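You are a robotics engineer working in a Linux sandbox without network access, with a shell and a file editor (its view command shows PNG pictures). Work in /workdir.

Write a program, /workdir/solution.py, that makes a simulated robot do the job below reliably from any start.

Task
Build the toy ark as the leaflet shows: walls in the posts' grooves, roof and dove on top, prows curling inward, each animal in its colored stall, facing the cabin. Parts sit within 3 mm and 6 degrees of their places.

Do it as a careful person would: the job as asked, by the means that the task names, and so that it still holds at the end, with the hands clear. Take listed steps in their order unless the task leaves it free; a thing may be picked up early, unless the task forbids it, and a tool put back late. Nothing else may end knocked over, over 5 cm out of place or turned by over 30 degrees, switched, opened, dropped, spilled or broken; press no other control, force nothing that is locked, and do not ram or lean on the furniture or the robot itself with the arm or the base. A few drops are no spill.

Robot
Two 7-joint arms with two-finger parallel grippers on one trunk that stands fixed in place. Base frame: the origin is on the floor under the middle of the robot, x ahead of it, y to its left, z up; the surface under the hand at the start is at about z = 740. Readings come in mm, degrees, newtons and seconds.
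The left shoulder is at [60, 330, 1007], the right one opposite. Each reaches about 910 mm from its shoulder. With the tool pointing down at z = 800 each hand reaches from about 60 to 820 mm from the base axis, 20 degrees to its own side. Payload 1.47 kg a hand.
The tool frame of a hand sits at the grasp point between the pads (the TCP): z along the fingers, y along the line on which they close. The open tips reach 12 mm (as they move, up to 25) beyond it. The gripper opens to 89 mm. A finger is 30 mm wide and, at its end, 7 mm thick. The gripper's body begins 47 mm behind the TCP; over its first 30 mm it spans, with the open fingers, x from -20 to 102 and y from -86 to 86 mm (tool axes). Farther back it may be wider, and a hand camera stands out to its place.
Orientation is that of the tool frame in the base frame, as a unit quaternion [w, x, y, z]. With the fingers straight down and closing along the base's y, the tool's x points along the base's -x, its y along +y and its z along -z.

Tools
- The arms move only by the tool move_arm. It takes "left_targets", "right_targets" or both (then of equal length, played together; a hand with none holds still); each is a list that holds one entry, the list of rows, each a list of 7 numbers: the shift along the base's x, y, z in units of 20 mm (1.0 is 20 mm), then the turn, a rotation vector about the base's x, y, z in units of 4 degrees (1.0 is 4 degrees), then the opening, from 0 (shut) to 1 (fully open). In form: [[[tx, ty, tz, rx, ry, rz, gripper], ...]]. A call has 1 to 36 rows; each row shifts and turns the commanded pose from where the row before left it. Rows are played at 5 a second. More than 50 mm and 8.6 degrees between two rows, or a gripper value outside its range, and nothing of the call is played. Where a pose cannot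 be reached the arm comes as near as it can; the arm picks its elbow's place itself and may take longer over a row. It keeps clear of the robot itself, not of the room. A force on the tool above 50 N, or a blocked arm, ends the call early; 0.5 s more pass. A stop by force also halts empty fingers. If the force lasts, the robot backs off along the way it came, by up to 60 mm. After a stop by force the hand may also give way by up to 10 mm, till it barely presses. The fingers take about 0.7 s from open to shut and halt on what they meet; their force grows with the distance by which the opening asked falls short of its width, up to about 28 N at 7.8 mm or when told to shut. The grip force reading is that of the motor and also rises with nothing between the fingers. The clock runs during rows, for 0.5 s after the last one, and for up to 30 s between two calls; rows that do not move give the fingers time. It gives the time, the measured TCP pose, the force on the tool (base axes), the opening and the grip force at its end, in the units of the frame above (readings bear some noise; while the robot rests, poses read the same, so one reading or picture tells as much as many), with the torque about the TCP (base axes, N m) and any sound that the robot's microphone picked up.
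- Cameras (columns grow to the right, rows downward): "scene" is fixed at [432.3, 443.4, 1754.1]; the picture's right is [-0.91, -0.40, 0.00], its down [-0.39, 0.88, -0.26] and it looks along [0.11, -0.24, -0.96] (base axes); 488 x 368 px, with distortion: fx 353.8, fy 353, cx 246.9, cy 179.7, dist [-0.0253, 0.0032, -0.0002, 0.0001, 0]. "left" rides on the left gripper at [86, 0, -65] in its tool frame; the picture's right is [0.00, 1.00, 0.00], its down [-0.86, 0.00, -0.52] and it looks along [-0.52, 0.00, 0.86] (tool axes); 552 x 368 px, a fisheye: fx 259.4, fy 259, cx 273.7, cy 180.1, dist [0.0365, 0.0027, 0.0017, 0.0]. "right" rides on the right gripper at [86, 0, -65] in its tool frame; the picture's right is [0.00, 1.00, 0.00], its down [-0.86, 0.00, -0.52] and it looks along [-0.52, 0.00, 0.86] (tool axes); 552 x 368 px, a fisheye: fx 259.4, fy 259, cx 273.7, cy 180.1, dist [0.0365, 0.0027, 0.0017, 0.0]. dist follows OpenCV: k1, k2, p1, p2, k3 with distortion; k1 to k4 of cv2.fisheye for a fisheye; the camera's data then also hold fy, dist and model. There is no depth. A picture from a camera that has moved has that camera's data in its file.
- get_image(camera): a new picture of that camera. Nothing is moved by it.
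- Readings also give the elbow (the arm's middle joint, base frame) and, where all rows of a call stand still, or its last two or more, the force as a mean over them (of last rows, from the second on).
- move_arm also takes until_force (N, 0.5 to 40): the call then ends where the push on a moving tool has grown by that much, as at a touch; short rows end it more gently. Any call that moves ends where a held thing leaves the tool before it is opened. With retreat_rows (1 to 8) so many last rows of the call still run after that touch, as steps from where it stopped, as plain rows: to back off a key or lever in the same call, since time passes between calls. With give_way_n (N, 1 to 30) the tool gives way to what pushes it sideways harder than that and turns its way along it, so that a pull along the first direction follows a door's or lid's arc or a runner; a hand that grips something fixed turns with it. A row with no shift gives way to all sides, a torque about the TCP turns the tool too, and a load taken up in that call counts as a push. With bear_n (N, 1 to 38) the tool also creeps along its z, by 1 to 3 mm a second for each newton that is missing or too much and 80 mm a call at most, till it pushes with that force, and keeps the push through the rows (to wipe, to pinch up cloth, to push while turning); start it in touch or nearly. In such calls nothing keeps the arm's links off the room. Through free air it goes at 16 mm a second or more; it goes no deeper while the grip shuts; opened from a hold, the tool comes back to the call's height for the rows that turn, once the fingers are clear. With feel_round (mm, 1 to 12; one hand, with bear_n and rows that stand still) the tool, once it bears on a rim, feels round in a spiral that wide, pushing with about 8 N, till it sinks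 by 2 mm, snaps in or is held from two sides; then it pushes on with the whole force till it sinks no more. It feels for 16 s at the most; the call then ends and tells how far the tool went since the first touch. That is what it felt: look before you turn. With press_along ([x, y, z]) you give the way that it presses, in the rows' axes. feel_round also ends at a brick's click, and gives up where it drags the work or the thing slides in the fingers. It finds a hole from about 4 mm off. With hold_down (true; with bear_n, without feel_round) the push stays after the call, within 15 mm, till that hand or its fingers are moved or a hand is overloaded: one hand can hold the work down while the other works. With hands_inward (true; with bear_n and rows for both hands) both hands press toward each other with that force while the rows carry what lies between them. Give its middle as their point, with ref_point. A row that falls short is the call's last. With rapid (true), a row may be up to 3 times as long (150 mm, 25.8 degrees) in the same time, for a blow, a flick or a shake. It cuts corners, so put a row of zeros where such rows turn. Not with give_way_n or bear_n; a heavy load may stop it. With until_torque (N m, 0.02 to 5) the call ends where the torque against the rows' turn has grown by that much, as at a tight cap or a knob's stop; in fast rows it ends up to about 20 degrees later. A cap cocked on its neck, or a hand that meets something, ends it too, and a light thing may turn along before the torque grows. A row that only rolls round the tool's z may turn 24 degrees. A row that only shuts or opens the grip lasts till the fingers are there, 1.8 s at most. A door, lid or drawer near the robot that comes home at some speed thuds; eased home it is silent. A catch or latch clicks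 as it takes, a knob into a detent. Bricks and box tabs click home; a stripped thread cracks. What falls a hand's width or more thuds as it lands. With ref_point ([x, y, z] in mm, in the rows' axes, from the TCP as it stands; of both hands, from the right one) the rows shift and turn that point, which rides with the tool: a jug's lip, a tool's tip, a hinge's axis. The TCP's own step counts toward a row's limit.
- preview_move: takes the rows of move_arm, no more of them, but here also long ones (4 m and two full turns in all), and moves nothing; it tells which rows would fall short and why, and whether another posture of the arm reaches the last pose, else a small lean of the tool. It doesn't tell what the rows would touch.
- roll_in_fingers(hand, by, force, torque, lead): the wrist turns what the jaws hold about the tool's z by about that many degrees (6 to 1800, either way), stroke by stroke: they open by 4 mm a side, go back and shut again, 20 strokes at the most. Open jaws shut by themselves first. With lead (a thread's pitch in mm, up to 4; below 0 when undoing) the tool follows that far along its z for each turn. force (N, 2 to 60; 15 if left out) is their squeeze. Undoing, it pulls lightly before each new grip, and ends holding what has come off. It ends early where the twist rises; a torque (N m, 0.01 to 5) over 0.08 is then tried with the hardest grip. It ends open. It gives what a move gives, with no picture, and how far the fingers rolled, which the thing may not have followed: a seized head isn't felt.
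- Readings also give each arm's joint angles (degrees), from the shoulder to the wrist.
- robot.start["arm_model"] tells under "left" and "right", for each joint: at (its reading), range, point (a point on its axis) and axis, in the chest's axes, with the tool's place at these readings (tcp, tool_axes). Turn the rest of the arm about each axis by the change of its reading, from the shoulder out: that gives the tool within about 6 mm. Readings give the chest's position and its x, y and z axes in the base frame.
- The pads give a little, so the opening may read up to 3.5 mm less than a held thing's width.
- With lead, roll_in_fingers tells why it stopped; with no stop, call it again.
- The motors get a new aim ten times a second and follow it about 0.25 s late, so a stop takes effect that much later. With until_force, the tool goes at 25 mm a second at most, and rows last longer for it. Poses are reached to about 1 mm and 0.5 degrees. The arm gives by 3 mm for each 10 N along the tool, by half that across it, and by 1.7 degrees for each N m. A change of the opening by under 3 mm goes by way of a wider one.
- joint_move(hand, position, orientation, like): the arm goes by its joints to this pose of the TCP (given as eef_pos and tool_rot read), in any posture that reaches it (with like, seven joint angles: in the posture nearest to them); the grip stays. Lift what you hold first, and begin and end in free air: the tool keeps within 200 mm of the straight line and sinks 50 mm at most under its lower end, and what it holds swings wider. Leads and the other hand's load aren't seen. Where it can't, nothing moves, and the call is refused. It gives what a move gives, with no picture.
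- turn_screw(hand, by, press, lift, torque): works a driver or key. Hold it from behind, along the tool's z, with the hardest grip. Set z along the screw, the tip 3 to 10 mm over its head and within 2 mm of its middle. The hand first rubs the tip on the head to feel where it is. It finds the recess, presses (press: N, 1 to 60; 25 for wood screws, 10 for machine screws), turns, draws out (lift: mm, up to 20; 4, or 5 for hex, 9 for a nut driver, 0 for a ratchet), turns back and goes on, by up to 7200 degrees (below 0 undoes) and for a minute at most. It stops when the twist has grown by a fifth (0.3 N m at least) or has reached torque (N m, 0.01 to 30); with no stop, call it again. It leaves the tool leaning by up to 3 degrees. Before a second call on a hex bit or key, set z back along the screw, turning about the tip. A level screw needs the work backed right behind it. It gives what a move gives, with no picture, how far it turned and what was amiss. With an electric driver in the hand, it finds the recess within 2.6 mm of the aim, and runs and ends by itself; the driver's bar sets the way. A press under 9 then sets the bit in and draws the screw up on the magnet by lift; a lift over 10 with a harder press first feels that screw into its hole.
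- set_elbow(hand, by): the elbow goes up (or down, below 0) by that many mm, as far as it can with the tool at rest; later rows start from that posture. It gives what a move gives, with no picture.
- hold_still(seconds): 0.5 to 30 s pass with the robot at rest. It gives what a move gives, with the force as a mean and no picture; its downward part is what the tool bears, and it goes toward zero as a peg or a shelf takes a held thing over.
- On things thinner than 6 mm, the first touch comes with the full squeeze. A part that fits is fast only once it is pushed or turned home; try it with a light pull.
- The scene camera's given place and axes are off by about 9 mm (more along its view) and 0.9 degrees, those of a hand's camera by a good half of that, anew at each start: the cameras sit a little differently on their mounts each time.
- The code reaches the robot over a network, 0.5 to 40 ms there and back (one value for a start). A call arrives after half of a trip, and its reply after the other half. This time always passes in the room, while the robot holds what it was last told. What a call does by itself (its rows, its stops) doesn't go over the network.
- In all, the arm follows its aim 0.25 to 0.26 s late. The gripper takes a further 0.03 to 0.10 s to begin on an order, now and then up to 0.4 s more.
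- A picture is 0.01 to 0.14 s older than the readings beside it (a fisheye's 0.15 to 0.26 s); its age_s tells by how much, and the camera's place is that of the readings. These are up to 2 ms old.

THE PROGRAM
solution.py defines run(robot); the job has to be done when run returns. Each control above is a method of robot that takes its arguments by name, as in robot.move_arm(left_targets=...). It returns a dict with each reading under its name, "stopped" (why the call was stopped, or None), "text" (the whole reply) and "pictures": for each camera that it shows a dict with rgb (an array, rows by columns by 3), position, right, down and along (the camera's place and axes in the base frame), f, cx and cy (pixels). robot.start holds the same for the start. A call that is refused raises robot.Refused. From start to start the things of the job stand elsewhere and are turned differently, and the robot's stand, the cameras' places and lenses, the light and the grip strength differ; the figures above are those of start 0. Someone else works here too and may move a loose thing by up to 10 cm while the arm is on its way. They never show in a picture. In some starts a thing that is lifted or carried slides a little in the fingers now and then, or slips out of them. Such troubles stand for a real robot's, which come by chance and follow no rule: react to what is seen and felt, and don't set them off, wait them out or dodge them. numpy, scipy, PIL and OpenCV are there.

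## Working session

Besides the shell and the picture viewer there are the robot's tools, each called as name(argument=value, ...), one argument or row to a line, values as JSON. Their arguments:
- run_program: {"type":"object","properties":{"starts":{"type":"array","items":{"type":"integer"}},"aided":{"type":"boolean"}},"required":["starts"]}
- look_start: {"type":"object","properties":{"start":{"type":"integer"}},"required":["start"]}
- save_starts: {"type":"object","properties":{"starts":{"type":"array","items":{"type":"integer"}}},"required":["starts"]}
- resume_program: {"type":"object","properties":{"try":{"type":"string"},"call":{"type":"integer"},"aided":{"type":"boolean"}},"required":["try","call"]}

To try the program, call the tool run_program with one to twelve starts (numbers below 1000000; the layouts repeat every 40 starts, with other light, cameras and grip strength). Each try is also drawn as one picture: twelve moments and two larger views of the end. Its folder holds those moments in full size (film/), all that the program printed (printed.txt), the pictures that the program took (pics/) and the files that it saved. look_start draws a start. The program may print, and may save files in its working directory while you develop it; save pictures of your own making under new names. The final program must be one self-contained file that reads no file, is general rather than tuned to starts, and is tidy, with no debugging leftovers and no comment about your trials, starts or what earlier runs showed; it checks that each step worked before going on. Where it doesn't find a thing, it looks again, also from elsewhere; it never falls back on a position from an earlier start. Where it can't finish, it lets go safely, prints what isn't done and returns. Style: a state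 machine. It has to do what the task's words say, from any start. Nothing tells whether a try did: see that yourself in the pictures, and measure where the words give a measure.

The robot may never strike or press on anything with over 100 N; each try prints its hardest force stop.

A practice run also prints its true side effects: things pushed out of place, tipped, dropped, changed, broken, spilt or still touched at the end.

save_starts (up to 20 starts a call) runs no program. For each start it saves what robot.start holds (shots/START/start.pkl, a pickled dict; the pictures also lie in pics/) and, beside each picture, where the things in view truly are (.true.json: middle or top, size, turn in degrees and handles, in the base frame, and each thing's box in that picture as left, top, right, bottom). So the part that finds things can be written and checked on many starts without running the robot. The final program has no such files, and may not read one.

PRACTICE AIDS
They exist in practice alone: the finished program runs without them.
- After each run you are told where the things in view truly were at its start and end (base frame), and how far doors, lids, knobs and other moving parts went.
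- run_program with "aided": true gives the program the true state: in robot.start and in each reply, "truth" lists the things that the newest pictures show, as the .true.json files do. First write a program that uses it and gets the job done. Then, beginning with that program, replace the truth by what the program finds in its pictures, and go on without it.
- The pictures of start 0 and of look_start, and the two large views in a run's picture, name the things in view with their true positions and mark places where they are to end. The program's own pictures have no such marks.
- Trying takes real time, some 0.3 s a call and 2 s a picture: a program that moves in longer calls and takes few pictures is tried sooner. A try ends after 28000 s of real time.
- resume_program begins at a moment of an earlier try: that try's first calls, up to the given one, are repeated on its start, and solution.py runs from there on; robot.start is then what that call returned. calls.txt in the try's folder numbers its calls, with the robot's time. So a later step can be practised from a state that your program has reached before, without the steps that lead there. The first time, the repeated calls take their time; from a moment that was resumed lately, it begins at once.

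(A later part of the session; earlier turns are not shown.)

```bash
cd /workdir; cat src/b_models.py; cat src/c_vision.py
```

```text
# ------------------------------------------------------------------ the toy

TABLE, WOOD, BROWN, CREAM, RED, ORANGE, YELLOW, GREY, WHITE, GREEN, BLUE, BLACK = range(12)

DECK = 54.0
STALL_DEPTH, POST_DEPTH, PROW_DEPTH = 6.5, 14.0, 14.0
POST_SOCKETS = [(55, 36, 0), (-55, 36, 90), (-55, -36, 180), (55, -36, -90)]
STALLS = {"elephant": (96, GREY), "giraffe": (-96, YELLOW), "lion": (144, ORANGE), "sheep": (-144, WHITE)}
STALL_ROW, PROW_END = 21.0, 182.0
RACK_SLOTS = [(-57, 100), (-19, 100), (19, 100), (57, 100)]
HOLDER_SLOTS = [(-58, 15), (0, 9), (58, 15)]
SLOT_FLOOR = 6.0


def decal(paint, thickness, outline):
    return Prism(paint, "y", -thickness / 2 - 0.05, thickness / 2 + 0.05, outline)


def hull_model(beam=(72, 71.5, 70, 67.5, 64, 57, 49, 39, 25, 8), stall=(41.2, 17.2), socket=(21, 15)):
    half = np.c_[[0, 30, 60, 80, 100, 120, 140, 160, 180, 200], beam]
    half = np.vstack([half[:0:-1] * [-1, 1], half])
    outline = np.vstack([half, half[::-1] * [1, -1]])
    floors = [(paint, STALL_DEPTH, oblong(x, y, *stall))
              for x, paint in STALLS.values() for y in (-STALL_ROW, STALL_ROW)]
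    floors += [(BROWN, POST_DEPTH, oblong(x, y, socket[0], socket[0])) for x, y, _ in POST_SOCKETS]
    floors += [(BROWN, PROW_DEPTH, oblong(x, 0, socket[1], socket[1])) for x in (-PROW_END, PROW_END)]
    prisms = [Prism(WOOD, "z", 0, DECK, outline, [hole for _, _, hole in floors])]
    prisms += [Prism(paint, "z", 0, DECK - depth, hole) for paint, depth, hole in floors]
    model = Model("hull", prisms, 5)
    model.edges = model.edges[model.edges[:, 0, 2] > DECK - STALL_DEPTH - 0.1]
    upward = model.skin[:, 1, 2] > 0.5
    model.skin, model.skin_paints = model.skin[upward], model.skin_paints[upward]
    return model


def post_model(groove=7, depth=5, foot=14):
    g, d = groove / 2, depth - 10
    notched = [(10, 10), (-10, 10), (-10, g), (d, g), (d, -g), (-10, -g), (-10, -10),
               (-g, -10), (-g, d), (g, d), (g, -10), (10, -10)]
    return Model("post", [block(BROWN, (-10, 10), (-10, 10), (0, foot)), Prism(BROWN, "z", foot, 86, notched)], 3)


def wall_model(name, long, paint, pictures):
    prisms = [block(CREAM, (-long / 2, long / 2), (-3, 3), (0, 71))]
    return Model(name, prisms + [decal(paint, 6, outline) for outline in pictures], 4)


def animal_model(name, outline, spots=()):
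    prisms = [block(GREEN, (-20, 20), (-8, 8), (0, 8)), Prism(STALLS[name][1], "y", -7, 7, outline)]
    return Model(name, prisms + [decal(BROWN, 14, spot) for spot in spots], 2.5)


def roof_model(ridge=138, long=138, eave=(52, 10, 13), shoulder=35, plug=(44, 31), hole=8.5):
    wide, under, over = eave
    section = [(-wide, under), (wide, under), (wide, over), (8, shoulder), (-8, shoulder), (-wide, over)]
    return Model("roof", [Prism(RED, "x", -long / 2, long / 2, section),
                          Prism(BROWN, "z", shoulder, 50, oblong(0, 0, ridge, 16), [oblong(0, 0, hole, hole)]),
                          block(WOOD, (-plug[0], plug[0]), (-plug[1], plug[1]), (0, under))], 4)


def stand_model(name, long, wide, high, slots):
    holes = [oblong(*slot) for slot in slots]
    return Model(name, [Prism(WOOD, "z", 0, high, oblong(0, 0, long, wide), holes)], 5)


def leaflet_model():
    """The leaning sheet; the bare table before it is part of what it is known by."""
    model = Model("leaflet", [Prism(WHITE, "y", -208, 208, [(0, 0), (4, 0), (142, 268), (138, 268)])], 8)
    sheet = model.skin[(model.skin[:, 1, 0] < 0) & (model.skin[:, 0, 2] < 70)]
    apron = np.array([[(x, y, 0), Z] for x in (-8, -20) for y in range(-200, 201, 20)] +
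                     [[(x, y, 0), Z] for x in (2, 10, 18) for y in (-235, -220, 220, 235)])
    model.skin, model.skin_paints = np.vstack([sheet, apron]), np.repeat([WHITE, TABLE], [len(sheet), len(apron)])
    return model


GIRAFFE = [(-17, 8), (-11.5, 8), (-10.2, 27), (0, 27), (2, 8), (7.2, 8), (8, 36), (13, 65), (21, 63.5), (22, 67.5),
           (14.5, 74), (13.5, 80), (11, 80), (10.3, 74), (7.3, 72), (-1.3, 43), (-14.5, 39), (-17.5, 35)]
LION = [(-19, 8), (-13.4, 8), (-12, 17.5), (1, 17.5), (1.5, 8), (8.4, 8), (9, 20), (14.2, 23), (16, 27), (21, 29),
        (21.3, 33.5), (18.3, 38), (14.2, 43), (5.7, 44.5), (0, 40), (-1.5, 33), (-17.2, 32), (-19.7, 27)]
ELEPHANT = [(-19.7, 8), (-11, 8), (-10.5, 18), (-3, 18), (-2.5, 8), (6.3, 8), (6.5, 28), (12, 30), (14.7, 27),
            (16.7, 14), (20.7, 14.5), (22, 30), (20, 42.5), (13, 48), (-1, 45), (-12, 45.5), (-18, 40), (-20.3, 32)]
SHEEP = [(-14, 8), (-9, 8), (-8.7, 16), (2.7, 16), (3, 8), (8, 8), (8.7, 18), (11.4, 24), (18.5, 24.5), (21.4, 29),
         (17.4, 36.5), (10.4, 38), (7, 35), (-3.6, 36.5), (-13.6, 34.5), (-18.7, 28.5), (-17, 20), (-14, 18)]
DOVE = [(-4, 22), (5, 22), (11, 27), (13, 33), (18, 35), (14, 36.5), (10, 40), (5, 38.5), (3, 35), (-1, 46),
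        (-10, 50), (-8, 34.5), (-19.5, 35.5), (-16.5, 27.5)]
PROW = [(-7, 0), (7, 0), (7, 16), (8.3, 28), (13.6, 43.5), (14.4, 58), (9.6, 66.5), (1, 68.7), (-5.6, 64.5),
        (-6, 57), (0, 54.5), (1, 45), (-4.2, 29), (-7, 16)]
DOOR = [(-12, 1), (12, 1), *circle(0, 36, 12)[:7]]

MODELS = {model.name: model for model in (
    hull_model(), leaflet_model(), post_model(), roof_model(),
    wall_model("door wall", 98, GREEN, [DOOR]),
    wall_model("window wall", 98, BLUE, [circle(-22, 42, 9), circle(22, 42, 9)]),
    wall_model("end wall", 60, BLUE, [circle(0, 42, 9)]),
    animal_model("giraffe", GIRAFFE), animal_model("lion", LION, [circle(7.5, 32.5, 9)]),
    animal_model("elephant", ELEPHANT), animal_model("sheep", SHEEP),
    Model("dove", [Prism(WHITE, "y", -6, 6, DOVE), Prism(BROWN, "z", 0, 22, circle(0, 0, 3.7))], 2.5),
    Model("prow", [Prism(BROWN, "y", -7, 7, PROW)], 2.5),
    stand_model("rack", 120, 150, 18, [(0, y, long, 7.5) for y, long in RACK_SLOTS]),
    stand_model("holder", 156, 40, 20, [(x, 0, wide, wide) for x, wide in HOLDER_SLOTS]))}


# ------------------------------------------------------------------ the hand

FULL_OPENING = 89.0
NOMINAL_MOUNT = shift(86, 0, -65)
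NOMINAL_MOUNT[:3, :3] = np.array([[0, 1, 0], [-0.8558, 0, -0.5174], [-0.5174, 0, 0.8558]]).T


def fingertip(width):
    """How far the fingertips stand beyond the TCP at this opening."""
    return float(np.interp(width, [0, 13, 27, 45, 67, 89], [24.4, 25.1, 25.1, 23.6, 19.6, 12.4]))


@lru_cache(None)
def hand_solid(width, with_camera=True):
    """Fingers, linkage, body and wrist in the tool frame."""
    pad, tip = width / 2, fingertip(width)
    elbow_y, elbow_z = np.interp(width, [13, 44, 89], [60, 73, 86]), np.interp(width, [13, 44, 89], [-37, -44, -60])
    prisms = [block(BLACK, (-28, 37), (-56, 56), (-100, -45)), block(BLACK, (-46, 46), (-56, 56), (-290, -100))]
    link = np.array([(pad + 3, tip - 40), (pad + 18, tip - 40), (elbow_y, elbow_z), (elbow_y, -85), (12, -85), (12, -47)])
    for side in (-1, 1):
        prisms += [block(BLACK, (-15.5, 15.5), sorted(side * np.array([pad, pad + 7.5])), (tip - 42, tip)),
                   block(BLACK, (-10, 10), sorted(side * np.array([pad + 7.5, pad + 13])), (tip - 42, tip - 9)),
                   Prism(BLACK, "x", -16, 16, link * [side, 1])]
    if with_camera:
        prisms += [block(BLACK, (-61, -28), (-22, 22), (-124, -80)), block(BLACK, (70, 116), (-23, 23), (-102, -53)),
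                   block(BLACK, (36, 75), (-14, 14), (-130, -80))]
    return Solid(prisms)


# ------------------------------------------------------------------ pictures

# Each paint beside the table's, in log colour: red against green, blue against both, the slant and the two
# spreads of its cloud, and its darkest and brightest shade.
PAINTS = np.array([
    (-0.005, 0.005, 0.0, 0.018, 0.028, -0.8, 0.3),
    (0.255, -0.32, -0.43, 0.02, 0.055, -0.9, 0.35),
    (0.40, -0.45, -0.5, 0.06, 0.14, -2.0, -0.2),
    (0.168, -0.213, -0.46, 0.02, 0.07, -1.0, 0.45),
    (0.89, -0.41, -0.9, 0.08, 0.09, -1.3, -0.1),
    (0.66, -0.98, -0.32, 0.05, 0.18, -1.2, -0.05),
    (0.28, -1.14, -0.08, 0.04, 0.22, -1.2, 0.1),
    (0.026, 0.125, 0.0, 0.024, 0.035, -1.05, 0.15),
    (0.09, 0.015, 0.0, 0.022, 0.045, -0.6, 0.55),
    (-0.22, -0.305, 0.35, 0.06, 0.09, -1.9, -0.45),
    (-0.33, 0.5, -1.07, 0.05, 0.16, -1.2, -0.3)])
TINTS = np.array([(1, -1, 0), (-0.5, -0.5, 1), (1 / 3, 1 / 3, 1 / 3)], "f4")


class Camera:
    """A hand camera's mount, and how it renders the toy's paints."""

    def __init__(self):
        self.mount = NOMINAL_MOUNT
        self.evidence = None

    def learn_colours(self, samples):
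        """From pixels that are mostly table, rate every colour for each paint: 1 is it, -1 is the table."""
        logs = np.log(samples + 8.0)
        tints = logs @ TINTS.T
        unclipped = tints[samples.max(1) <= max(248, np.percentile(samples.max(1), 5)), :2]
        tint = np.percentile(unclipped, [25, 60], axis=0).diagonal()
        for radius in (0.1, 0.05, 0.03):
            near = length(unclipped - tint) < radius
            tint = np.median(unclipped[near], 0) if near.any() else tint
        table = np.linalg.solve(TINTS, [*tint, 0])
        table += np.median(logs[(length(tints[:, :2] - tint) < 0.06) | (samples.min(1) > 215), 2]) - table[2]
        colours = np.indices((64, 64, 64), "f4").reshape(3, -1).T * 4 + 1.5
        logs, clipped = (np.log(colours + 8) - table).astype("f4"), colours > 248
        grain = 1.6 / (colours.mean(1) + 8)
        likeness = []
        for red, blue, slant, narrow, wide, darkest, brightest in PAINTS.astype("f4"):
            paint = np.linalg.solve(TINTS, [red, blue, 0]).astype("f4")
            shade = (((logs - paint) * ~clipped).sum(1) + 0.01 * brightest) / ((~clipped).sum(1) + 0.01)
            a, b, shade = TINTS @ np.where(clipped, np.maximum(logs, paint + shade[:, None]), logs).T
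            far = (a - red - slant * (b - blue)) ** 2 / (narrow ** 2 + grain ** 2)
            far += (b - blue) ** 2 / (wide ** 2 + grain ** 2) + ((shade - shade.clip(darkest, brightest)) / 0.12) ** 2
            likeness.append(1 / (1 + (far / 6) ** 2))
        self.evidence = np.array([like - likeness[TABLE] for like in likeness], "f2")
        self.evidence[TABLE] = likeness[TABLE] - np.max(likeness[1:], 0)


class Thing:
    def __init__(self, name, pose=None):
        self.name, self.model, self.pose = name, MODELS[name], pose

    @property
    def middle(self):
        return carry(self.pose, self.model.middle)


class View:
    """A picture from a hand's fisheye camera, with the place that it was taken from."""

    def __init__(self, picture, tool, width, camera):
        self.rgb = np.ascontiguousarray(picture["rgb"], "u1")
        self.focal = np.array([picture["f"], picture["fy"]])
        self.centre = np.array([picture["cx"], picture["cy"]])
        self.lens = np.r_[picture["dist"][3::-1], 1]
        self.size = np.array(self.rgb.shape[1::-1])
        self.tool, self.hand, self.camera = tool, hand_solid(round(width), False), camera

    @property
    def pose(self):
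        return self.tool @ self.camera.mount

    @property
    def eye(self):
        return self.pose[:3, 3]

    def project(self, points):
        pose = self.pose
        local = (points - pose[:3, 3]) @ pose[:3, :3]
        radius = np.hypot(local[..., 0], local[..., 1]) + 1e-9
        angle = np.arctan2(radius, local[..., 2])
        bent = angle * np.polyval(self.lens, angle ** 2)
        return local[..., :2] * (bent / radius)[..., None] * self.focal + self.centre

    def inside(self, pixels):
        return ((pixels > 3) & (pixels < self.size - 4)).all(-1) & (length(pixels - self.centre) < 280)

    def shows(self, points, things, slack=1.0):
        """Which points lie in the picture with neither the hand nor one of the things before them."""
        seen = self.inside(self.project(points))
        for solid, pose in [(self.hand, self.tool)] + [(thing.model, thing.pose) for thing in things]:
            rays = points[seen] - self.eye
            seen[seen] = solid.cast(pose, self.eye, unit(rays))[0] > length(rays) - slack
        return seen

    @cached_property
    def codes(self):
        return (cv2.GaussianBlur(self.rgb, (3, 3), 0.5) // 4).astype("i4") @ np.array([4096, 64, 1], "i4")

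    def evidence(self, pixels, paints):
        column, row = np.moveaxis(np.clip(pixels + 0.5, 0, self.size - 1).astype(int), -1, 0)
        return self.camera.evidence[paints, self.codes[row, column]].astype("f4")

    def colours(self, pixels):
        pixels = pixels.astype("f4")
        return cv2.remap(self.rgb, pixels[..., 0], pixels[..., 1], cv2.INTER_CUBIC).astype("f4")


def match_edges(view, thing, others, span):
    """Look for the thing's edges within span pixels of where its pose puts them.

    Gives rows of point, normal, offset along the normal in mm and pixels per mm, the index of each
    row's edge sample, and the number of edges that ought to show.
    """
    model, pose, eye = thing.model, thing.pose, view.eye
    points = carry(pose, model.edges[:, 0])
    along, first, second = (model.edges[:, 1:] @ pose[:3, :3].T).transpose(1, 0, 2)
    rays = unit(points - eye)
    facing = np.minimum((first * rays).sum(1), (second * rays).sum(1)) < -0.05
    index = np.flatnonzero(facing & (np.abs((along * rays).sum(1)) < 0.97))
    index = index[view.shows(points[index], [thing, *others], 0.6)]
    if not len(index):
        return np.zeros((0, 8)), index, 0
    points, normals = points[index], unit(np.cross(along[index], rays[index]))
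    pixels = view.project(points)
    across = view.project(points + normals) - pixels
    scale = length(across)
    steps = np.arange(-span - 1.5, span + 1.6, 0.5)
    lines = pixels[:, None] + steps[:, None] * unit(across)[:, None]
    profile = view.colours(lines)
    slope = length(profile[:, 2:] - profile[:, :-2])
    left, peak, right = slope[:, 1:-3], slope[:, 2:-2], slope[:, 3:-1]
    merit = np.minimum(peak, 40) * ((peak >= left) & (peak > right) & (peak > 5)) / (1 + (steps[3:-3] / span) ** 2)
    rows, best = np.arange(len(index)), merit.argmax(1)
    left, peak, right = left[rows, best], peak[rows, best], right[rows, best]
    offset = steps[3:-3][best] + 0.25 * (left - right) / (left - 2 * peak + right - 1e-6)
    found = merit[rows, best] > 0
    return np.c_[points, normals, offset / scale, scale][found], index[found], len(index)


def solve(jacobian, offsets, spread, drift, noise):
    """Robust linear least squares in pixels, with a prior of the given spread about zero drift."""
    step = np.zeros(len(spread))
    for softness in (3, 2, 1.4, 1, 1):
        weights = 1 / (1 + ((offsets - jacobian @ step) / (softness * noise)) ** 2) ** 2
        weighted = jacobian.T * weights / (2 * noise) ** 2
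        information = weighted @ jacobian + np.diag(1 / spread ** 2)
        step = np.linalg.solve(information, weighted @ offsets - drift / spread ** 2)
    return step, information


def levers(matches, frame):
    """Pixels that each matched edge moves per mm along, and per degree about, the frame's axes."""
    points, normals = matches[:, :3] - frame[:3, 3], matches[:, 3:6]
    return np.c_[normals @ frame[:3, :3], np.radians(np.cross(points, normals)) @ frame[:3, :3]] * matches[:, 7:]


def nudge(step):
    return shift(step[:3]) @ turn(step[3:])


def refine(thing, views, others, spread, frame=None, spans=(4, 2.5, 1.5, 1.5)):
    """Fit the thing's pose to its edges; spread says how free it is along and about the frame's axes."""
    frame = shift(thing.pose[:3, 3]) if frame is None else frame
    spread, drift = np.array(spread, float), np.zeros(6)
    for span in spans:
        found = [match_edges(view, thing, others, span) for view in views]
        matches = np.vstack([rows for rows, _, _ in found])
        jacobian, offsets = levers(matches, frame), matches[:, 6] * matches[:, 7]
        step, information = solve(jacobian, offsets, spread, drift, 0.4 * span)
        thing.pose = frame @ nudge(step) @ inverse(frame) @ thing.pose
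        drift += step
    share = (np.abs(offsets - jacobian @ step) < 0.7).sum() / max(sum(count for _, _, count in found), 1)
    return share, np.sqrt(np.diag(np.linalg.inv(information)))


def calibrate(hull, views, others, spans):
    """Fit the hull's pose and the mounts of the hand cameras together to the edges of the deck."""
    cameras = list({id(view.camera): view.camera for view in views}.values())
    spread = np.r_[20, 20, 3, 0.02, 0.02, 5, np.tile([8, 8, 12, 1, 1, 1], len(cameras))]
    drift = np.zeros(len(spread))
    for span in spans:
        frame, jacobians, offsets, expected = shift(hull.pose[:3, 3]), [], [], 0
        for view in views:
            matches, _, count = match_edges(view, hull, others, span)
            jacobian = np.zeros((len(matches), len(spread)))
            column = 6 + 6 * cameras.index(view.camera)
            jacobian[:, :6], jacobian[:, column:column + 6] = levers(matches, frame), -levers(matches, view.pose)
            jacobians.append(jacobian)
            offsets.append(matches[:, 6] * matches[:, 7])
            expected += count
        jacobian, offsets = np.vstack(jacobians), np.concatenate(offsets)
        step, _ = solve(jacobian, offsets, spread, drift, 0.4 * span)
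        hull.pose = frame @ nudge(step[:6]) @ inverse(frame) @ hull.pose
        for camera, change in zip(cameras, step[6:].reshape(-1, 6)):
            camera.mount = camera.mount @ nudge(change)
        drift += step
    return (np.abs(offsets - jacobian @ step) < 0.7).sum() / max(expected, 1)


def support(model, poses, views):
    """For each pose, how far the pictures show the model's paints where it puts them (1) or bare table (-1)."""
    probes, paints, weights = model.probes
    points = probes[:, 0] @ poses[:, :3, :3].transpose(0, 2, 1) + poses[:, None, :3, 3]
    normals = probes[:, 1] @ poses[:, :3, :3].transpose(0, 2, 1)
    total, mass = np.zeros(len(poses)), np.full(len(poses), 1e-6)
    for view in views:
        pixels = view.project(points)
        weight = np.maximum((normals * unit(view.eye - points)).sum(2), 0) * weights * view.inside(pixels)
        total += (weight * view.evidence(pixels, paints)).sum(1)
        mass += weight.sum(1)
    return total / mass


def moved(pose, pivot, steps):
    """The pose after each step of x, y and yaw about an upright through the pivot."""
    steps = np.array(steps, float)
    moves = np.tile(np.eye(4), (len(steps), 1, 1))
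    moves[:, :3, :3] = Rotation.from_euler("z", steps[:, 2:], degrees=True).as_matrix()
    moves[:, :3, 3] = pivot - moves[:, :3, :3] @ pivot + steps * [1, 1, 0]
    return moves @ pose


def climb(model, pose, views, stride, swing, rounds=5):
    """Slide and turn a pose on its level towards the best support."""
    pattern = np.array(list(itertools.product((0, -1, 1), repeat=3))) * [stride, stride, swing]
    for _ in range(rounds):
        poses = moved(pose, carry(pose, model.middle), pattern)
        scores = support(model, poses, views)
        pose, pattern = poses[scores.argmax()], pattern * 0.65
    return scores.max(), pose


def guesses(model, rests, seed, views):
    """Likely poses of the model resting about the seed, as pairs of support and pose, the best first."""
    stride, found = model.radius / 7, []
    for rest in rests:
        for quarter in range(0, 360, 90):
            steps = itertools.product((-stride, 0, stride), (-stride, 0, stride), range(quarter, quarter + 90, 15))
            poses = moved(shift(seed) @ rest, seed, list(steps))
            scores = support(model, poses, views)
            found.append((scores.max(), poses[scores.argmax()]))
    found.sort(key=lambda guess: -guess[0])
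    found = [climb(model, pose, views, 0.6 * stride, 7) for score, pose in found[:10] if score > found[0][0] - 0.25]
    return sorted(found, key=lambda guess: -guess[0])


def best_views(views, middle, radius, others, count):
    """The nearest views that show most of a ball about the middle."""
    points = middle + np.array([(0, 0, 0), (1, 0, 0), (-1, 0, 0), (0, 1, 0), (0, -1, 0), (0, 0, 0.5)]) * radius / 2
    rated = [(view.shows(points, others, radius / 2).mean(), view) for view in views]
    rated = [(length(view.eye - middle) / seen ** 2, view) for seen, view in rated if seen > 0.45]
    return [view for _, view in sorted(rated, key=lambda pair: pair[0])[:count]]


class Layer:
    """A level grid over the work area, and where each picture shows its cells."""

    STEP, CORNER, SHAPE = 5.0, np.array([380.0, -560.0]), (128, 240)

    def __init__(self, views, height, hiding):
        cells = np.indices(self.SHAPE).reshape(2, -1).T * self.STEP + self.CORNER
        self.points, self.seen = np.c_[cells, np.full(len(cells), height)], []
        for view in views:
            index = np.flatnonzero(length(self.points - view.eye) < 560)
            index = index[view.shows(self.points[index], hiding)]
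            weights = (250 / length(self.points[index] - view.eye)) ** 2
            self.seen.append((view, index, view.project(self.points[index]), weights))

    def evidence(self, paint):
        total, mass = np.zeros(len(self.points)), np.full(len(self.points), 0.15)
        for view, index, pixels, weights in self.seen:
            total[index] += weights * view.evidence(pixels, paint)
            mass[index] += weights
        return (total / mass).reshape(self.SHAPE)

    def peaks(self, paint, blur):
        """The cells where the paint is densest, the best first."""
        score = cv2.GaussianBlur(self.evidence(paint).clip(-0.3), (0, 0), blur / self.STEP)
        index = np.flatnonzero((score >= cv2.dilate(score, np.ones((5, 5)))) & (score > 0.03))
        return self.points[index[np.argsort(-score.flat[index])]]
```

```bash
cd /workdir; cat src/d_scene.py; cat dev/h.py; cat /tmp/t8.py; cat /tmp/t2.py
```

```text
# ------------------------------------------------------------------ what stands where

STOCK = {"hull": 1, "leaflet": 1, "rack": 1, "holder": 1, "post": 4, "door wall": 1, "window wall": 1, "end wall": 2,
         "elephant": 2, "giraffe": 2, "lion": 2, "sheep": 2, "prow": 2, "roof": 1, "dove": 1}
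FIXTURES = ("hull", "leaflet", "rack", "holder")
WALLS = ("door wall", "window wall", "end wall")
ON_LEVEL = (4, 4, 0.01, 0.01, 0.01, 6)
IN_SLOT = (1, 1, 0.2, 2, 2, 1)


class Scene:
    def __init__(self):
        self.things = [Thing(name) for name, count in STOCK.items() for _ in range(count)]
        self.hull, self.leaflet, self.rack, self.holder = self.things[:4]
        self.table = 740.0
        self.bare = None

    def known(self, *but):
        return [thing for thing in self.things if thing.pose is not None and thing not in but]

    def missing(self):
        return [thing for thing in self.things if thing.pose is None]

    def slots(self, name):
        """Where the rack or the holder can take such a part."""
        if name in WALLS and self.rack.pose is not None:
            return [self.rack.pose @ shift(0, y, SLOT_FLOOR) for y, long in RACK_SLOTS
                    if long > 2 * MODELS[name].bounds[1, 0]]
        if name in ("prow", "dove") and self.holder.pose is not None:
            return [self.holder.pose @ flat(x, 0, SLOT_FLOOR, yaw) for x, wide in HOLDER_SLOTS
                    for yaw in (0, 90, 180, 270) if (wide > 12) == (name == "prow")]
        return []

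    def clashes(self, trial, others):
        """Whether the trial would share its room with one of the others."""
        points = carry(trial.pose, trial.model.cloud[::3])
        return any((other.model.distance(carry(inverse(other.pose), points), 1) < -1).mean() > 0.3 or
                   length(other.middle - trial.middle) < 12 for other in others
                   if length(other.middle - trial.middle) < other.model.radius + trial.model.radius)

    def rate(self, name, found, views, spread):
        """Fit the best guesses to the edges; gives pairs of merit and thing."""
        rated = []
        for score, pose in found[:8]:
            trial = Thing(name, pose)
            if score > max(0.25, found[0][0] - 0.12) and not self.clashes(trial, self.known()):
                share, _ = refine(trial, views, self.known(), spread)
                rated.append((share + support(trial.model, trial.pose[None], views)[0], trial))
        return rated

    def adopt(self, rated, least):
        """Give the best of the rated poses to the things that are missing."""
        for merit, trial in sorted(rated, key=lambda pair: -pair[0]):
            wanted = [thing for thing in self.missing() if thing.name == trial.name]
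            if merit > least and wanted and not self.clashes(trial, self.known()):
                wanted[0].pose, wanted[0].merit = trial.pose, merit

    def search(self, names, views, height, floor=0.0, fallen=False, least=1.0):
        """Look for the missing things of these names, at a height above the table or another floor."""
        names = [thing.name for thing in self.missing() if thing.name in names]
        if not names:
            return
        layer, rated = Layer(views, self.table + floor + height, self.known()), []
        for name in sorted(set(names)):
            model = MODELS[name]
            seeds = layer.peaks(np.bincount(model.skin_paints).argmax(), model.radius / 5)
            for seed in seeds[:names.count(name) + 5]:
                near = best_views(views, seed, model.radius, self.known(), 6)
                if near:
                    rests = model.rests[1:] if fallen else model.rests[:1]
                    rated += self.rate(name, guesses(model, rests, seed - Z * height, near), near, ON_LEVEL)
        self.adopt(rated, least)

    def search_slots(self, views):
        """Look for missing parts in the rack and the holder."""
        rated = []
        for name in sorted({thing.name for thing in self.missing()}):
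            model = MODELS[name]
            for pose in self.slots(name):
                near = best_views(views, carry(pose, model.middle), 20, self.known(), 8)
                if near:
                    rated += self.rate(name, [(support(model, pose[None], near)[0], pose)], near, IN_SLOT)
        self.adopt(rated, 0.9)

    def search_leaflet(self, views):
        """The leaflet leans somewhere behind the hull, facing the robot."""
        model, start = self.leaflet.model, shift(self.hull.pose[:2, 3], self.table)
        poses = moved(start, start[:3, 3], list(itertools.product(range(60, 300, 20), range(-240, 241, 40), (-12, 0, 12))))
        near = best_views(views, start[:3, 3] + 160 * X, 150, [], 6)
        score, pose = climb(model, poses[support(model, poses, near).argmax()], near, 22, 6, 8)
        if score > 0.3:
            self.leaflet.pose, self.leaflet.merit = pose, score

import sys,pickle,time,json,glob,os
import numpy as np
np.set_printoptions(precision=2, suppress=True, linewidth=170)
for f in sorted(glob.glob('/workdir/src/*.py')): exec(compile(open(f).read(),f,'exec'))
class Cam(Camera):
    def __init__(s,c=None): s.mount=NOMINAL_MOUNT@nudge(np.array(c if c is not None else [0.]*6))
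CAL={35:{'left':[-4.22,-1.88,-0.59,-0.05,0.17,0.68],'right':[-3.77,-6.02,-3.12,-0.25,0.21,0.01]},26:{'left':[1.56,-0.22,-12.15,0.21,0.44,0.06],'right':[2.02,0.88,14.48,-0.25,-0.23,-0.17]}}
def TT(p,R):
    T=shift(p); T[:3,:3]=R; return T
def loadviews(run,cams=None):
    V=[]
    for side in('left','right'):
        fn=f'/workdir/runs/{run}/{side}.pkl'
        if not os.path.exists(fn): continue
        cam=cams[side] if cams else Cam()
        for e in pickle.load(open(fn,'rb')):
            v=View(e['pic'],TT(e['p'],e['R']),e['w'],cam); v.tag=e['tag']; v.side=side; v.e=e; V.append(v)
    return V
def save(fn,rgb): cv2.imwrite(fn,np.ascontiguousarray(rgb[...,::-1]))
def hcat(ims):
    h=max(i.shape[0] for i in ims); return np.hstack([np.pad(i,((0,h-i.shape[0]),(0,3),(0,0))) for i in ims])
def tile(ims,cols):
    rows=[hcat(ims[i:i+cols]) for i in range(0,len(ims),cols)]; w=max(r.shape[1] for r in rows)
    return np.vstack([np.pad(r,((0,3),(0,w-r.shape[1]),(0,0))) for r in rows])
def overlay(v,things,s=2,crop=None,size=None,gam=.8,others=None):
    x0,y0,x1,y1=0,0,*v.size
    if crop is not None:
        uv=v.project(carry(crop.pose,crop.model.cloud)); c=(uv.min(0)+uv.max(0))/2; r=(uv.max(0)-uv.min(0)).max()/2+8
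        x0,y0=np.maximum(c-r,0).astype(int); x1,y1=np.minimum(c+r,v.size).astype(int)
        if x1-x0<5 or y1-y0<5: return np.zeros((10,10,3),'u1')
        s=size/(2*r)
    im=cv2.resize((255*(v.rgb[y0:y1,x0:x1]/255.)**gam).astype('u1'),None,fx=s,fy=s,interpolation=cv2.INTER_CUBIC)
    for t in things:
        if t.pose is None: continue
        P=carry(t.pose,t.model.edges[:,0]); ok=v.shows(P,[x for x in (others or things) if x.pose is not None],.6)
        for u in (v.project(P[ok])+.5-[x0,y0])*s-.5: cv2.circle(im,tuple((u*16).astype(int)),10 if s<3 else 18,(255,0,255),-1,cv2.LINE_AA,4)
    return im
def mountvec(c):
    D=inverse(NOMINAL_MOUNT)@c.mount; return np.r_[D[:3,3],Rotation.from_matrix(D[:3,:3]).as_rotvec(degrees=True)]
NAMES={'ark hull':'hull','grooved post':'post','ark roof':'roof','curled prow':'prow'}
def truth_thing(t):
    n=NAMES.get(t['name'],t['name'].replace('wooden ',''))
    if n not in MODELS: return None
    th=Thing(n); m=th.model.middle
    th.pose=flat(*t['centre'],t['yaw'])@shift(-m)
    if t['tilt']<3: th.pose[2,3]=t['foot_top_z'][0]
    th.tilt=t['tilt']; return th
def truth_of(start): return [x for x in map(truth_thing,json.load(open(f'/workdir/shots/{start%40}/pics/000_scene.true.json'))['things']) if x]
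def desc(t):
    T=t.pose; return f"{t.name} {T[:3,3]} yaw {heading(T[:3,0]):.1f} up {T[:3,2]}"
def runcams(st):
    c,H=pickle.load(open('/workdir/dev/cal.pkl','rb'))[st]; return {k:Cam(v) for k,v in c.items()},H
def rays_of(v,uv):
    m=(np.asarray(uv,float)-v.centre)/v.focal; d=length(m)+1e-9; t=d.copy()
    for _ in range(8): t=d/np.polyval(v.lens,t*t)
    return np.c_[m*(np.sin(t)/d)[:,None],np.cos(t)]@v.pose[:3,:3].T
RUNS={35:['006_start35','010_start35'],26:['006_start26','010_start26'],**{s:[f'012_start{s}'] for s in (0,1,3,7,11,22,30,32)}}

def learn(V):
    P=np.array([(x,y,740.) for x in range(470,800,6) for y in range(-330,330,6)])
    for c in {id(v.camera):v.camera for v in V}.values():
        c.learn_colours(np.vstack([v.colours(v.project(P[v.shows(P,[])&(length(P-v.eye)<450)])[None])[0] for v in V if v.camera is c and v.tag in('survey','hull')]))
COLS=np.array([(150,220,150),(220,180,120),(120,60,30),(250,240,200),(255,0,0),(255,140,0),(230,230,0),(120,120,170),(255,255,255),(0,130,0),(0,80,255)])
def labels(v):
    E=v.camera.evidence[:,v.codes].astype('f4'); return (COLS[E.argmax(0)]*E.max(0).clip(0,1)[...,None]).astype('u1')
exec(open('/workdir/dev/h.py').read())
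out={}
for st in map(int,sys.argv[1:]):
    cams={'left':Cam(),'right':Cam()}; V=sum([loadviews(r,cams) for r in RUNS[st]],[]); t=time.time(); learn(V); S=Scene(); tt=[]
    far=[v for v in V if v.tag=='survey'] or V
    S.search(['hull'],far,DECK,least=.7); tt.append(time.time()-t)
    if S.hull.pose is None: print(st,'no hull'); continue
    calibrate(S.hull,far,[],(10,7,4)); sh=calibrate(S.hull,V,[],(10,8,6,4,2.5,1.5,1.5)); S.table=S.hull.pose[2,3]; tt.append(time.time()-t)
    S.search_leaflet(V); tt.append(time.time()-t)
    S.search(['rack','holder','roof'],V,20,least=.7); tt.append(time.time()-t)
    S.search_slots(V); tt.append(time.time()-t)
    S.search(STOCK.keys()-set(FIXTURES+WALLS+('prow',)),V,30); tt.append(time.time()-t)
    S.search(STOCK.keys()-set(FIXTURES),V,6,fallen=True); tt.append(time.time()-t)
    msg=[]
    for T in truth_of(st):
        c=[x for x in S.known() if x.name==T.name]
        if not c: continue
        x=min(c,key=lambda x:length(x.middle-T.middle)); e=length((x.middle-T.middle)[:2]); a=(heading(x.pose[:3,0])-heading(T.pose[:3,0])+180)%360-180
        if T.name in WALLS+('roof',): a=(a+90)%180-90
        if e>1.3 or abs(a)>2: msg.append(f'{T.name} {e:.1f} {a:.0f}')
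    print(st,'%.2f'%sh,np.round(tt,0),'missing',[x.name for x in S.missing()],msg,'\n  ',' '.join(f'{x.name[:3]}{x.merit:.2f}' for x in S.known()))
    pickle.dump(([(x.name,x.pose) for x in S.known()],{k:mountvec(c) for k,c in cams.items()}),open(f'/workdir/dev/scene{st}.pkl','wb'))
save('/workdir/view/a.png',tile([overlay(V[i],S.known(),1.8) for i in (0,2,10,15)],2))
exec(open('/workdir/dev/h.py').read())
out={}
for run in ['006_start35','006_start26']+[os.path.basename(f) for f in sorted(glob.glob('/workdir/runs/012_*'))]:
    st=int(run.split('start')[1]); cams={'left':Cam(),'right':Cam()}; V=loadviews(run,cams); T=truth_of(st); H=T[0]; p0=H.pose.copy(); t=time.time()
    far=[v for v in V if v.tag=='survey']
    if far: calibrate(H,far,[],(10,7,4))
    s=calibrate(H,V,T[1:],(10,8,6,4,2.5,1.5,1.5))
    print(run,'%.2f'%s,H.pose[:3,3]-p0[:3,3],'%.2f'%twist(p0,H.pose)[2],mountvec(cams['left']),mountvec(cams['right']),'%.1f'%(time.time()-t))
    out[st]=({k:mountvec(c) for k,c in cams.items()},H.pose)
pickle.dump(out,open('/workdir/dev/cal.pkl','wb'))
```

```bash
cd /workdir; cat dev/base.py dev/kin.py dev/e8.py dev/e7.py; ls runs; ls start0 start0/pics view tools pics
```

```text
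import numpy as np, cv2, os, sys, time, pickle
from scipy.spatial.transform import Rotation as Rot
np.set_printoptions(precision=2, suppress=True, linewidth=160)
CAM_P=np.array([86.,0,-65]); 
CAM_R=np.array([[0,1,0],[-0.8558,0,-0.5174],[-0.5174,0,0.8558]]).T
def q2R(q): return Rot.from_quat([q[1],q[2],q[3],q[0]]).as_matrix()
def down(yaw):
    return Rot.from_euler('z',yaw,degrees=True).as_matrix()@np.diag([-1.,1,-1])
class Arm:
    def __init__(s,robot,side):
        s.r=robot; s.side=side; s.g=1.0; s.take(robot.start); s.cp=s.p.copy(); s.cR=s.R.copy()
    def take(s,o):
        s.o=o; s.p=np.array(o[s.side+'_eef_pos'],float); s.R=q2R(o[s.side+'_tool_rot'])
    def rows(s,p,R,g=None,step=40,rstep=8):
        g=s.g if g is None else g
        d=np.array(p,float)-s.cp; w=Rot.from_matrix(R@s.cR.T).as_rotvec(degrees=True)
        n=int(max(1,np.ceil(np.linalg.norm(d)/step),np.ceil(np.linalg.norm(w)/rstep)))
        return [[*map(float,d/n/20),*map(float,w/n/4),float(g)] for _ in range(n)]
    def go(s,p,R,g=None,step=40,rstep=8,**kw):
        rows=s.rows(p,R,g,step,rstep)
        if g is not None: s.g=g
        for i in range(0,len(rows),36):
            o=s.r.move_arm(**{s.side+'_targets':[rows[i:i+36]]},**kw)
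        s.cp=np.array(p,float); s.cR=R; s.take(o)
        0 and print(s.side,'go',np.array(p),'err',s.p-s.cp,Rot.from_matrix(s.R@R.T).as_rotvec(degrees=True),o['stopped'],'t',o['clock'],o[s.side+'_joint angles'])
        return o
    def cam_to(s,c,target,up):
        z=np.array(target,float)-c; z/=np.linalg.norm(z)
        x=np.cross(z,up); x/=np.linalg.norm(x); y=np.cross(z,x)
        R=np.column_stack([x,y,z])@CAM_R.T
        return s.go(np.array(c,float)-R@CAM_P,R)
    def pic(s):
        return s.r.get_image(camera=s.side)
def rotm(a,t):
    K=np.array([[0,-a[2],a[1]],[a[2],0,-a[0]],[-a[1],a[0],0]])
    return np.eye(3)+np.sin(t)*K+(1-np.cos(t))*K@K
class Kin:
    def __init__(s,start,side):
        m=start['arm_model'][side]; c=np.array(start['chest position'])
        s.q0=np.array(m['at']); s.P=np.array(m['point'])+c; s.A=np.array(m['axis']); s.A/=np.linalg.norm(s.A,axis=1)[:,None]
        s.tcp=np.array(m['tcp'])+c; s.R0=np.array(m['tool_axes']).T; s.lim=np.array(m['range'])
    def fk(s,q):
        R=np.eye(3); t=np.zeros(3); P=[];A=[]
        for i in range(7):
            P.append(R@s.P[i]+t); A.append(R@s.A[i])
            r=rotm(s.A[i],np.radians(q[i]-s.q0[i])); t=t+R@(s.P[i]-r@s.P[i]); R=R@r
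        return R@s.tcp+t,R@s.R0,np.array(P),np.array(A)
    def ik(s,p,R,q,w=np.ones(7),it=100):
        q=np.array(q,float)
        for _ in range(it):
            x,Rx,P,A=s.fk(q)
            e=np.r_[(p-x)/300,Rot.from_matrix(R@Rx.T).as_rotvec()]
            if np.linalg.norm(e)<1e-5: break
            J=np.vstack([np.cross(A,x-P).T/300,A.T])*w
            d=w*(J.T@np.linalg.solve(J@J.T+1e-4*np.eye(6),e)); d*=min(1,0.3/np.abs(d).max())
            q=np.clip(q+np.degrees(d),s.lim[:,0],s.lim[:,1])
        return q,np.linalg.norm(e)*300
def R2q(R):
    q=Rot.from_matrix(R).as_quat(); return [float(q[3]),float(q[0]),float(q[1]),float(q[2])]
def tilted(yaw,az,tilt):
    a=np.radians(az); ax=np.array([np.sin(a),-np.cos(a),0])
    return rotm(ax,np.radians(tilt))@down(yaw)
class Arm2(Arm):
    def __init__(s,robot,side):
        super().__init__(robot,side); s.k=Kin(robot.start,side); s.sg=1 if side=='left' else -1; s.log=[]
    def solve(s,p,R):
        best=None
        az=np.degrees(np.arctan2(p[1]-330*s.sg,p[0]-60))
        for q7 in (-120,0,120):
            q,e=s.k.ik(np.array(p,float),R,[-s.sg*az,20,0,90,0,70,q7],w=np.array([1,1,0.2,1,1,1,1]))
            c=e*100+abs(q[6])/100+abs(q[4])/50
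            if best is None or c<best[0]: best=(c,q,e)
        return best[1],best[2]
    def jump(s,p,R):
        q,e=s.solve(p,R)
        if e>0.5: print('no ik',p,e); return None
        try: o=s.r.joint_move(hand=s.side,position=list(map(float,p)),orientation=R2q(R),like=list(map(float,q)))
        except s.r.Refused as x: print('refused',x); return None
        s.take(o); s.cp=np.array(p,float); s.cR=R
        0 and print(s.side,'jump',s.cp,'err',s.p-s.cp,o['stopped'],o['clock'],q,o[s.side+'_joint angles'])
        return o
    def snap(s,tag):
        o=s.r.hold_still(seconds=0.5); p0=s.p; s.take(o)
        pic=s.r.get_image(camera=s.side)['pictures'][s.side]
        0 and print('  snap',tag,'settle',s.p-p0,'cam in tool',s.R.T@(pic['position']-s.p),s.R.T@pic['along'])
        s.log.append(dict(tag=tag,p=s.p,R=s.R,pic=pic,w=o[s.side+'_gripper_width'],q=o[s.side+'_joint angles']))
        pickle.dump(s.log,open(s.side+'.pkl','wb'))
def run(robot):
    T=robot.start['truth']; h=[t for t in T if t['name']=='ark hull'][0]; H=np.array(h['centre'],float); H[2]=794
    pickle.dump(T,open('truth.pkl','wb'))
    A={s:Arm2(robot,s) for s in ('left','right')}; L,R=A['left'],A['right']
    def park(a): a.jump([330,a.sg*520,1080],down(180))
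    park(L); park(R)
    for a in (L,R):
        s=a.sg
        for x,y,z,yaw,t in ((500,400,980,180,15),(640,380,980,180,35),(560,330,960,-90*s,0),(430,170,960,-45*s,0),(520,60,980,90*s,0),(620,80,980,180,35)):
            if a.jump([x,y*s,z],tilted(yaw,0,t)): a.snap('survey')
        for off,yaw,t,z in ((90,180,0,885),(130,-90*s,0,885),(20,90*s,0,885),(60,180,30,900)):
            p=H+[0,off*s,0]; p[2]=z; sh=np.array([60,330*s,z]); d=np.linalg.norm(p-sh)
            if d>690+3*t: p=sh+(p-sh)*(690+3*t)/d
            if a.jump(p,tilted(yaw,0,t)): a.snap('hull')
        if H[0]==681 and H[1]==-45:
            f=open(a.side+'_conv.txt','w')
            for P,Rg in (((600,s*120,930),down(90*s)),((680,s*100,900),tilted(180,0,15)),((480,s*300,930),down(170))):
                P=np.array(P,float); a.jump(P,Rg)
                def err(tag): print(tag,a.p-P,Rot.from_matrix(a.R@Rg.T).as_rotvec(degrees=True),a.o['clock'],a.o[a.side+'_joint angles'],file=f)
                def row(d,w,n=1,z=0,**k):
                    o=robot.move_arm(**{a.side+'_targets':[[[*map(float,np.array(d)/20/n),*map(float,np.array(w)/4/n),1.]]*n+[[0,0,0,0,0,0,1.]]*z]},**k); a.take(o)
                err('jump'); row([0,0,0],[0,0,0]); err('zero')
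                for k in range(4):
                    row(P-a.p,Rot.from_matrix(Rg@a.R.T).as_rotvec(degrees=True)); err('corr')
                for k in range(4):
                    P=P-[0,0,4]; row([0,0,-4],[0,0,0],2,until_force=3); err('down4')
                for k in range(3):
                    row(P-a.p,Rot.from_matrix(Rg@a.R.T).as_rotvec(degrees=True)); err('corr')
                P=P-[0,0,16]; row([0,0,-16],[0,0,0],4,until_force=3); err('down16')
                a.take(robot.hold_still(seconds=1)); err('hold')
                P=P+[.4,0,0]; row([.4,0,0],[0,0,0]); err('x.4')
                P=P+[0,.4,0]; row([0,.4,0],[0,0,0]); err('y.4')
                P=P+[-.8,0,0]; row([-.8,0,0],[0,0,0]); err('x-.8')
                P=P+[0,0,32]; row([0,0,32],[0,0,0],2); err('up32')
                a.take(robot.hold_still(seconds=1)); err('hold')
            f.close()
        park(a)
def run(robot):
    T=robot.start['truth']; h=[t for t in T if t['name']=='ark hull'][0]; H=np.array(h['centre'],float); H[2]=794
    A={s:Arm2(robot,s) for s in ('left','right')}; L,R=A['left'],A['right']
    def park(a): a.jump([420,a.sg*400,1050],down(180))
    def still(a,g,n=1):
        o=robot.move_arm(**{a.side+'_targets':[[[0,0,0,0,0,0,g]]*n]}); a.g=g; a.take(o); return o
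    def hull():
        t=[t for t in robot.get_image(camera='scene')['truth'] if t['name']=='ark hull'][0]; print('hull',t['centre'],t['yaw'],t['tilt']); return np.array([*t['centre'][:2],794.]),t['yaw']
    park(L); park(R)
    if H[0]>740:
        for a in (L,R,L,R):
            H,yaw=hull()
            S=H+Rz(yaw)@[-a.sg*144,-21,0]
            Rg=tilted(yaw+(180 if a.sg>0 else 180),yaw+90,14)
            still(a,.7); w=a.o[a.side+'_gripper_width']
            far=Rg[:,1]*np.sign(Rg[0,1])
            p=S-far*(w/2+3.5)-Rg[:,2]*20.5
            if not a.jump(p+[0,0,60],Rg): continue
            a.go(p+[0,0,10],Rg); a.snap('hook')
            o=a.go(p+[0,0,-15],Rg,step=4,until_force=3); print('depth',a.p-p,o[a.side+'_force'])
            a.cp=a.p.copy(); a.go(a.p+[0,0,2],Rg)
            for k in range(3):
                o=a.go(a.cp+[-15,0,0],Rg,step=5); print('pull',o[a.side+'_force'],o[a.side+'_wrist_torque'])
            a.go(a.cp+[3,0,0],Rg); a.go(a.cp+[0,0,60],Rg); park(a)
        hull()
    else:
        def side(a,tag,c,yaw,z,offs=(-20,)):
            for y in (yaw+90,yaw-90):
                Rg=down(y); p=np.array([c[0],c[1],z])+Rg[:,0]*20
                if not a.jump(p+[0,0,90],Rg): continue
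                a.go(p,Rg); a.snap(tag); a.go(p+[0,0,90],Rg)
        for t in T:
            if t['name'] in('wooden sheep','wooden giraffe','wooden dove'): print(t)
        if H[0]>680:
            side(R,'lion',(510,-208),104,812); park(R)
            for t in T:
                if t['name']=='grooved post':
                    c=np.array(t['centre'],float); c[2]=875; Rg=down(t['yaw']+180 if abs(t['yaw'])<90 else t['yaw'])
                    if L.jump(c+Rg[:,0]*-30+[0,0,60],Rg): L.go(c+Rg[:,0]*-30,Rg); L.snap('post %d %d %d'%(c[0],c[1],t['yaw'])); L.go(c+Rg[:,0]*-30+[0,0,60],Rg)
            for y in (90,180,-90):
                if L.jump([660,365,900],down(y)): L.snap('rack')
            park(L)
            for y in (90,180,-90):
                if R.jump([545,-299,900],down(y)): R.snap('holder')
            return
        side(R,'dove',(507,-283),74,815)
        side(R,'elephant',(531,-87.5),103,815)
        side(R,'sheep',(442,-411),166,810)
        side(R,'prow',(487,-399),-90,840)
        park(R)
        side(L,'giraffe',(457,77),-171,845)
002_start1
004_start0
005_start0
005_start1
005_start2
006_start26
006_start35
007_start26
008_start26
009_start26
009_start35
010_start17
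010_start26
010_start35
011_start17
012_start0
012_start1
012_start11
012_start22
012_start3
012_start30
012_start32
012_start7
pics:

start0:
pics

start0/pics:
000_left.json
000_left.png
000_right.json
000_right.png
000_scene.json
000_scene.png

tools:
layouts.py
mont.py
topdown.py
up.py

view:
a.png
b.png
c.png
td.png
```

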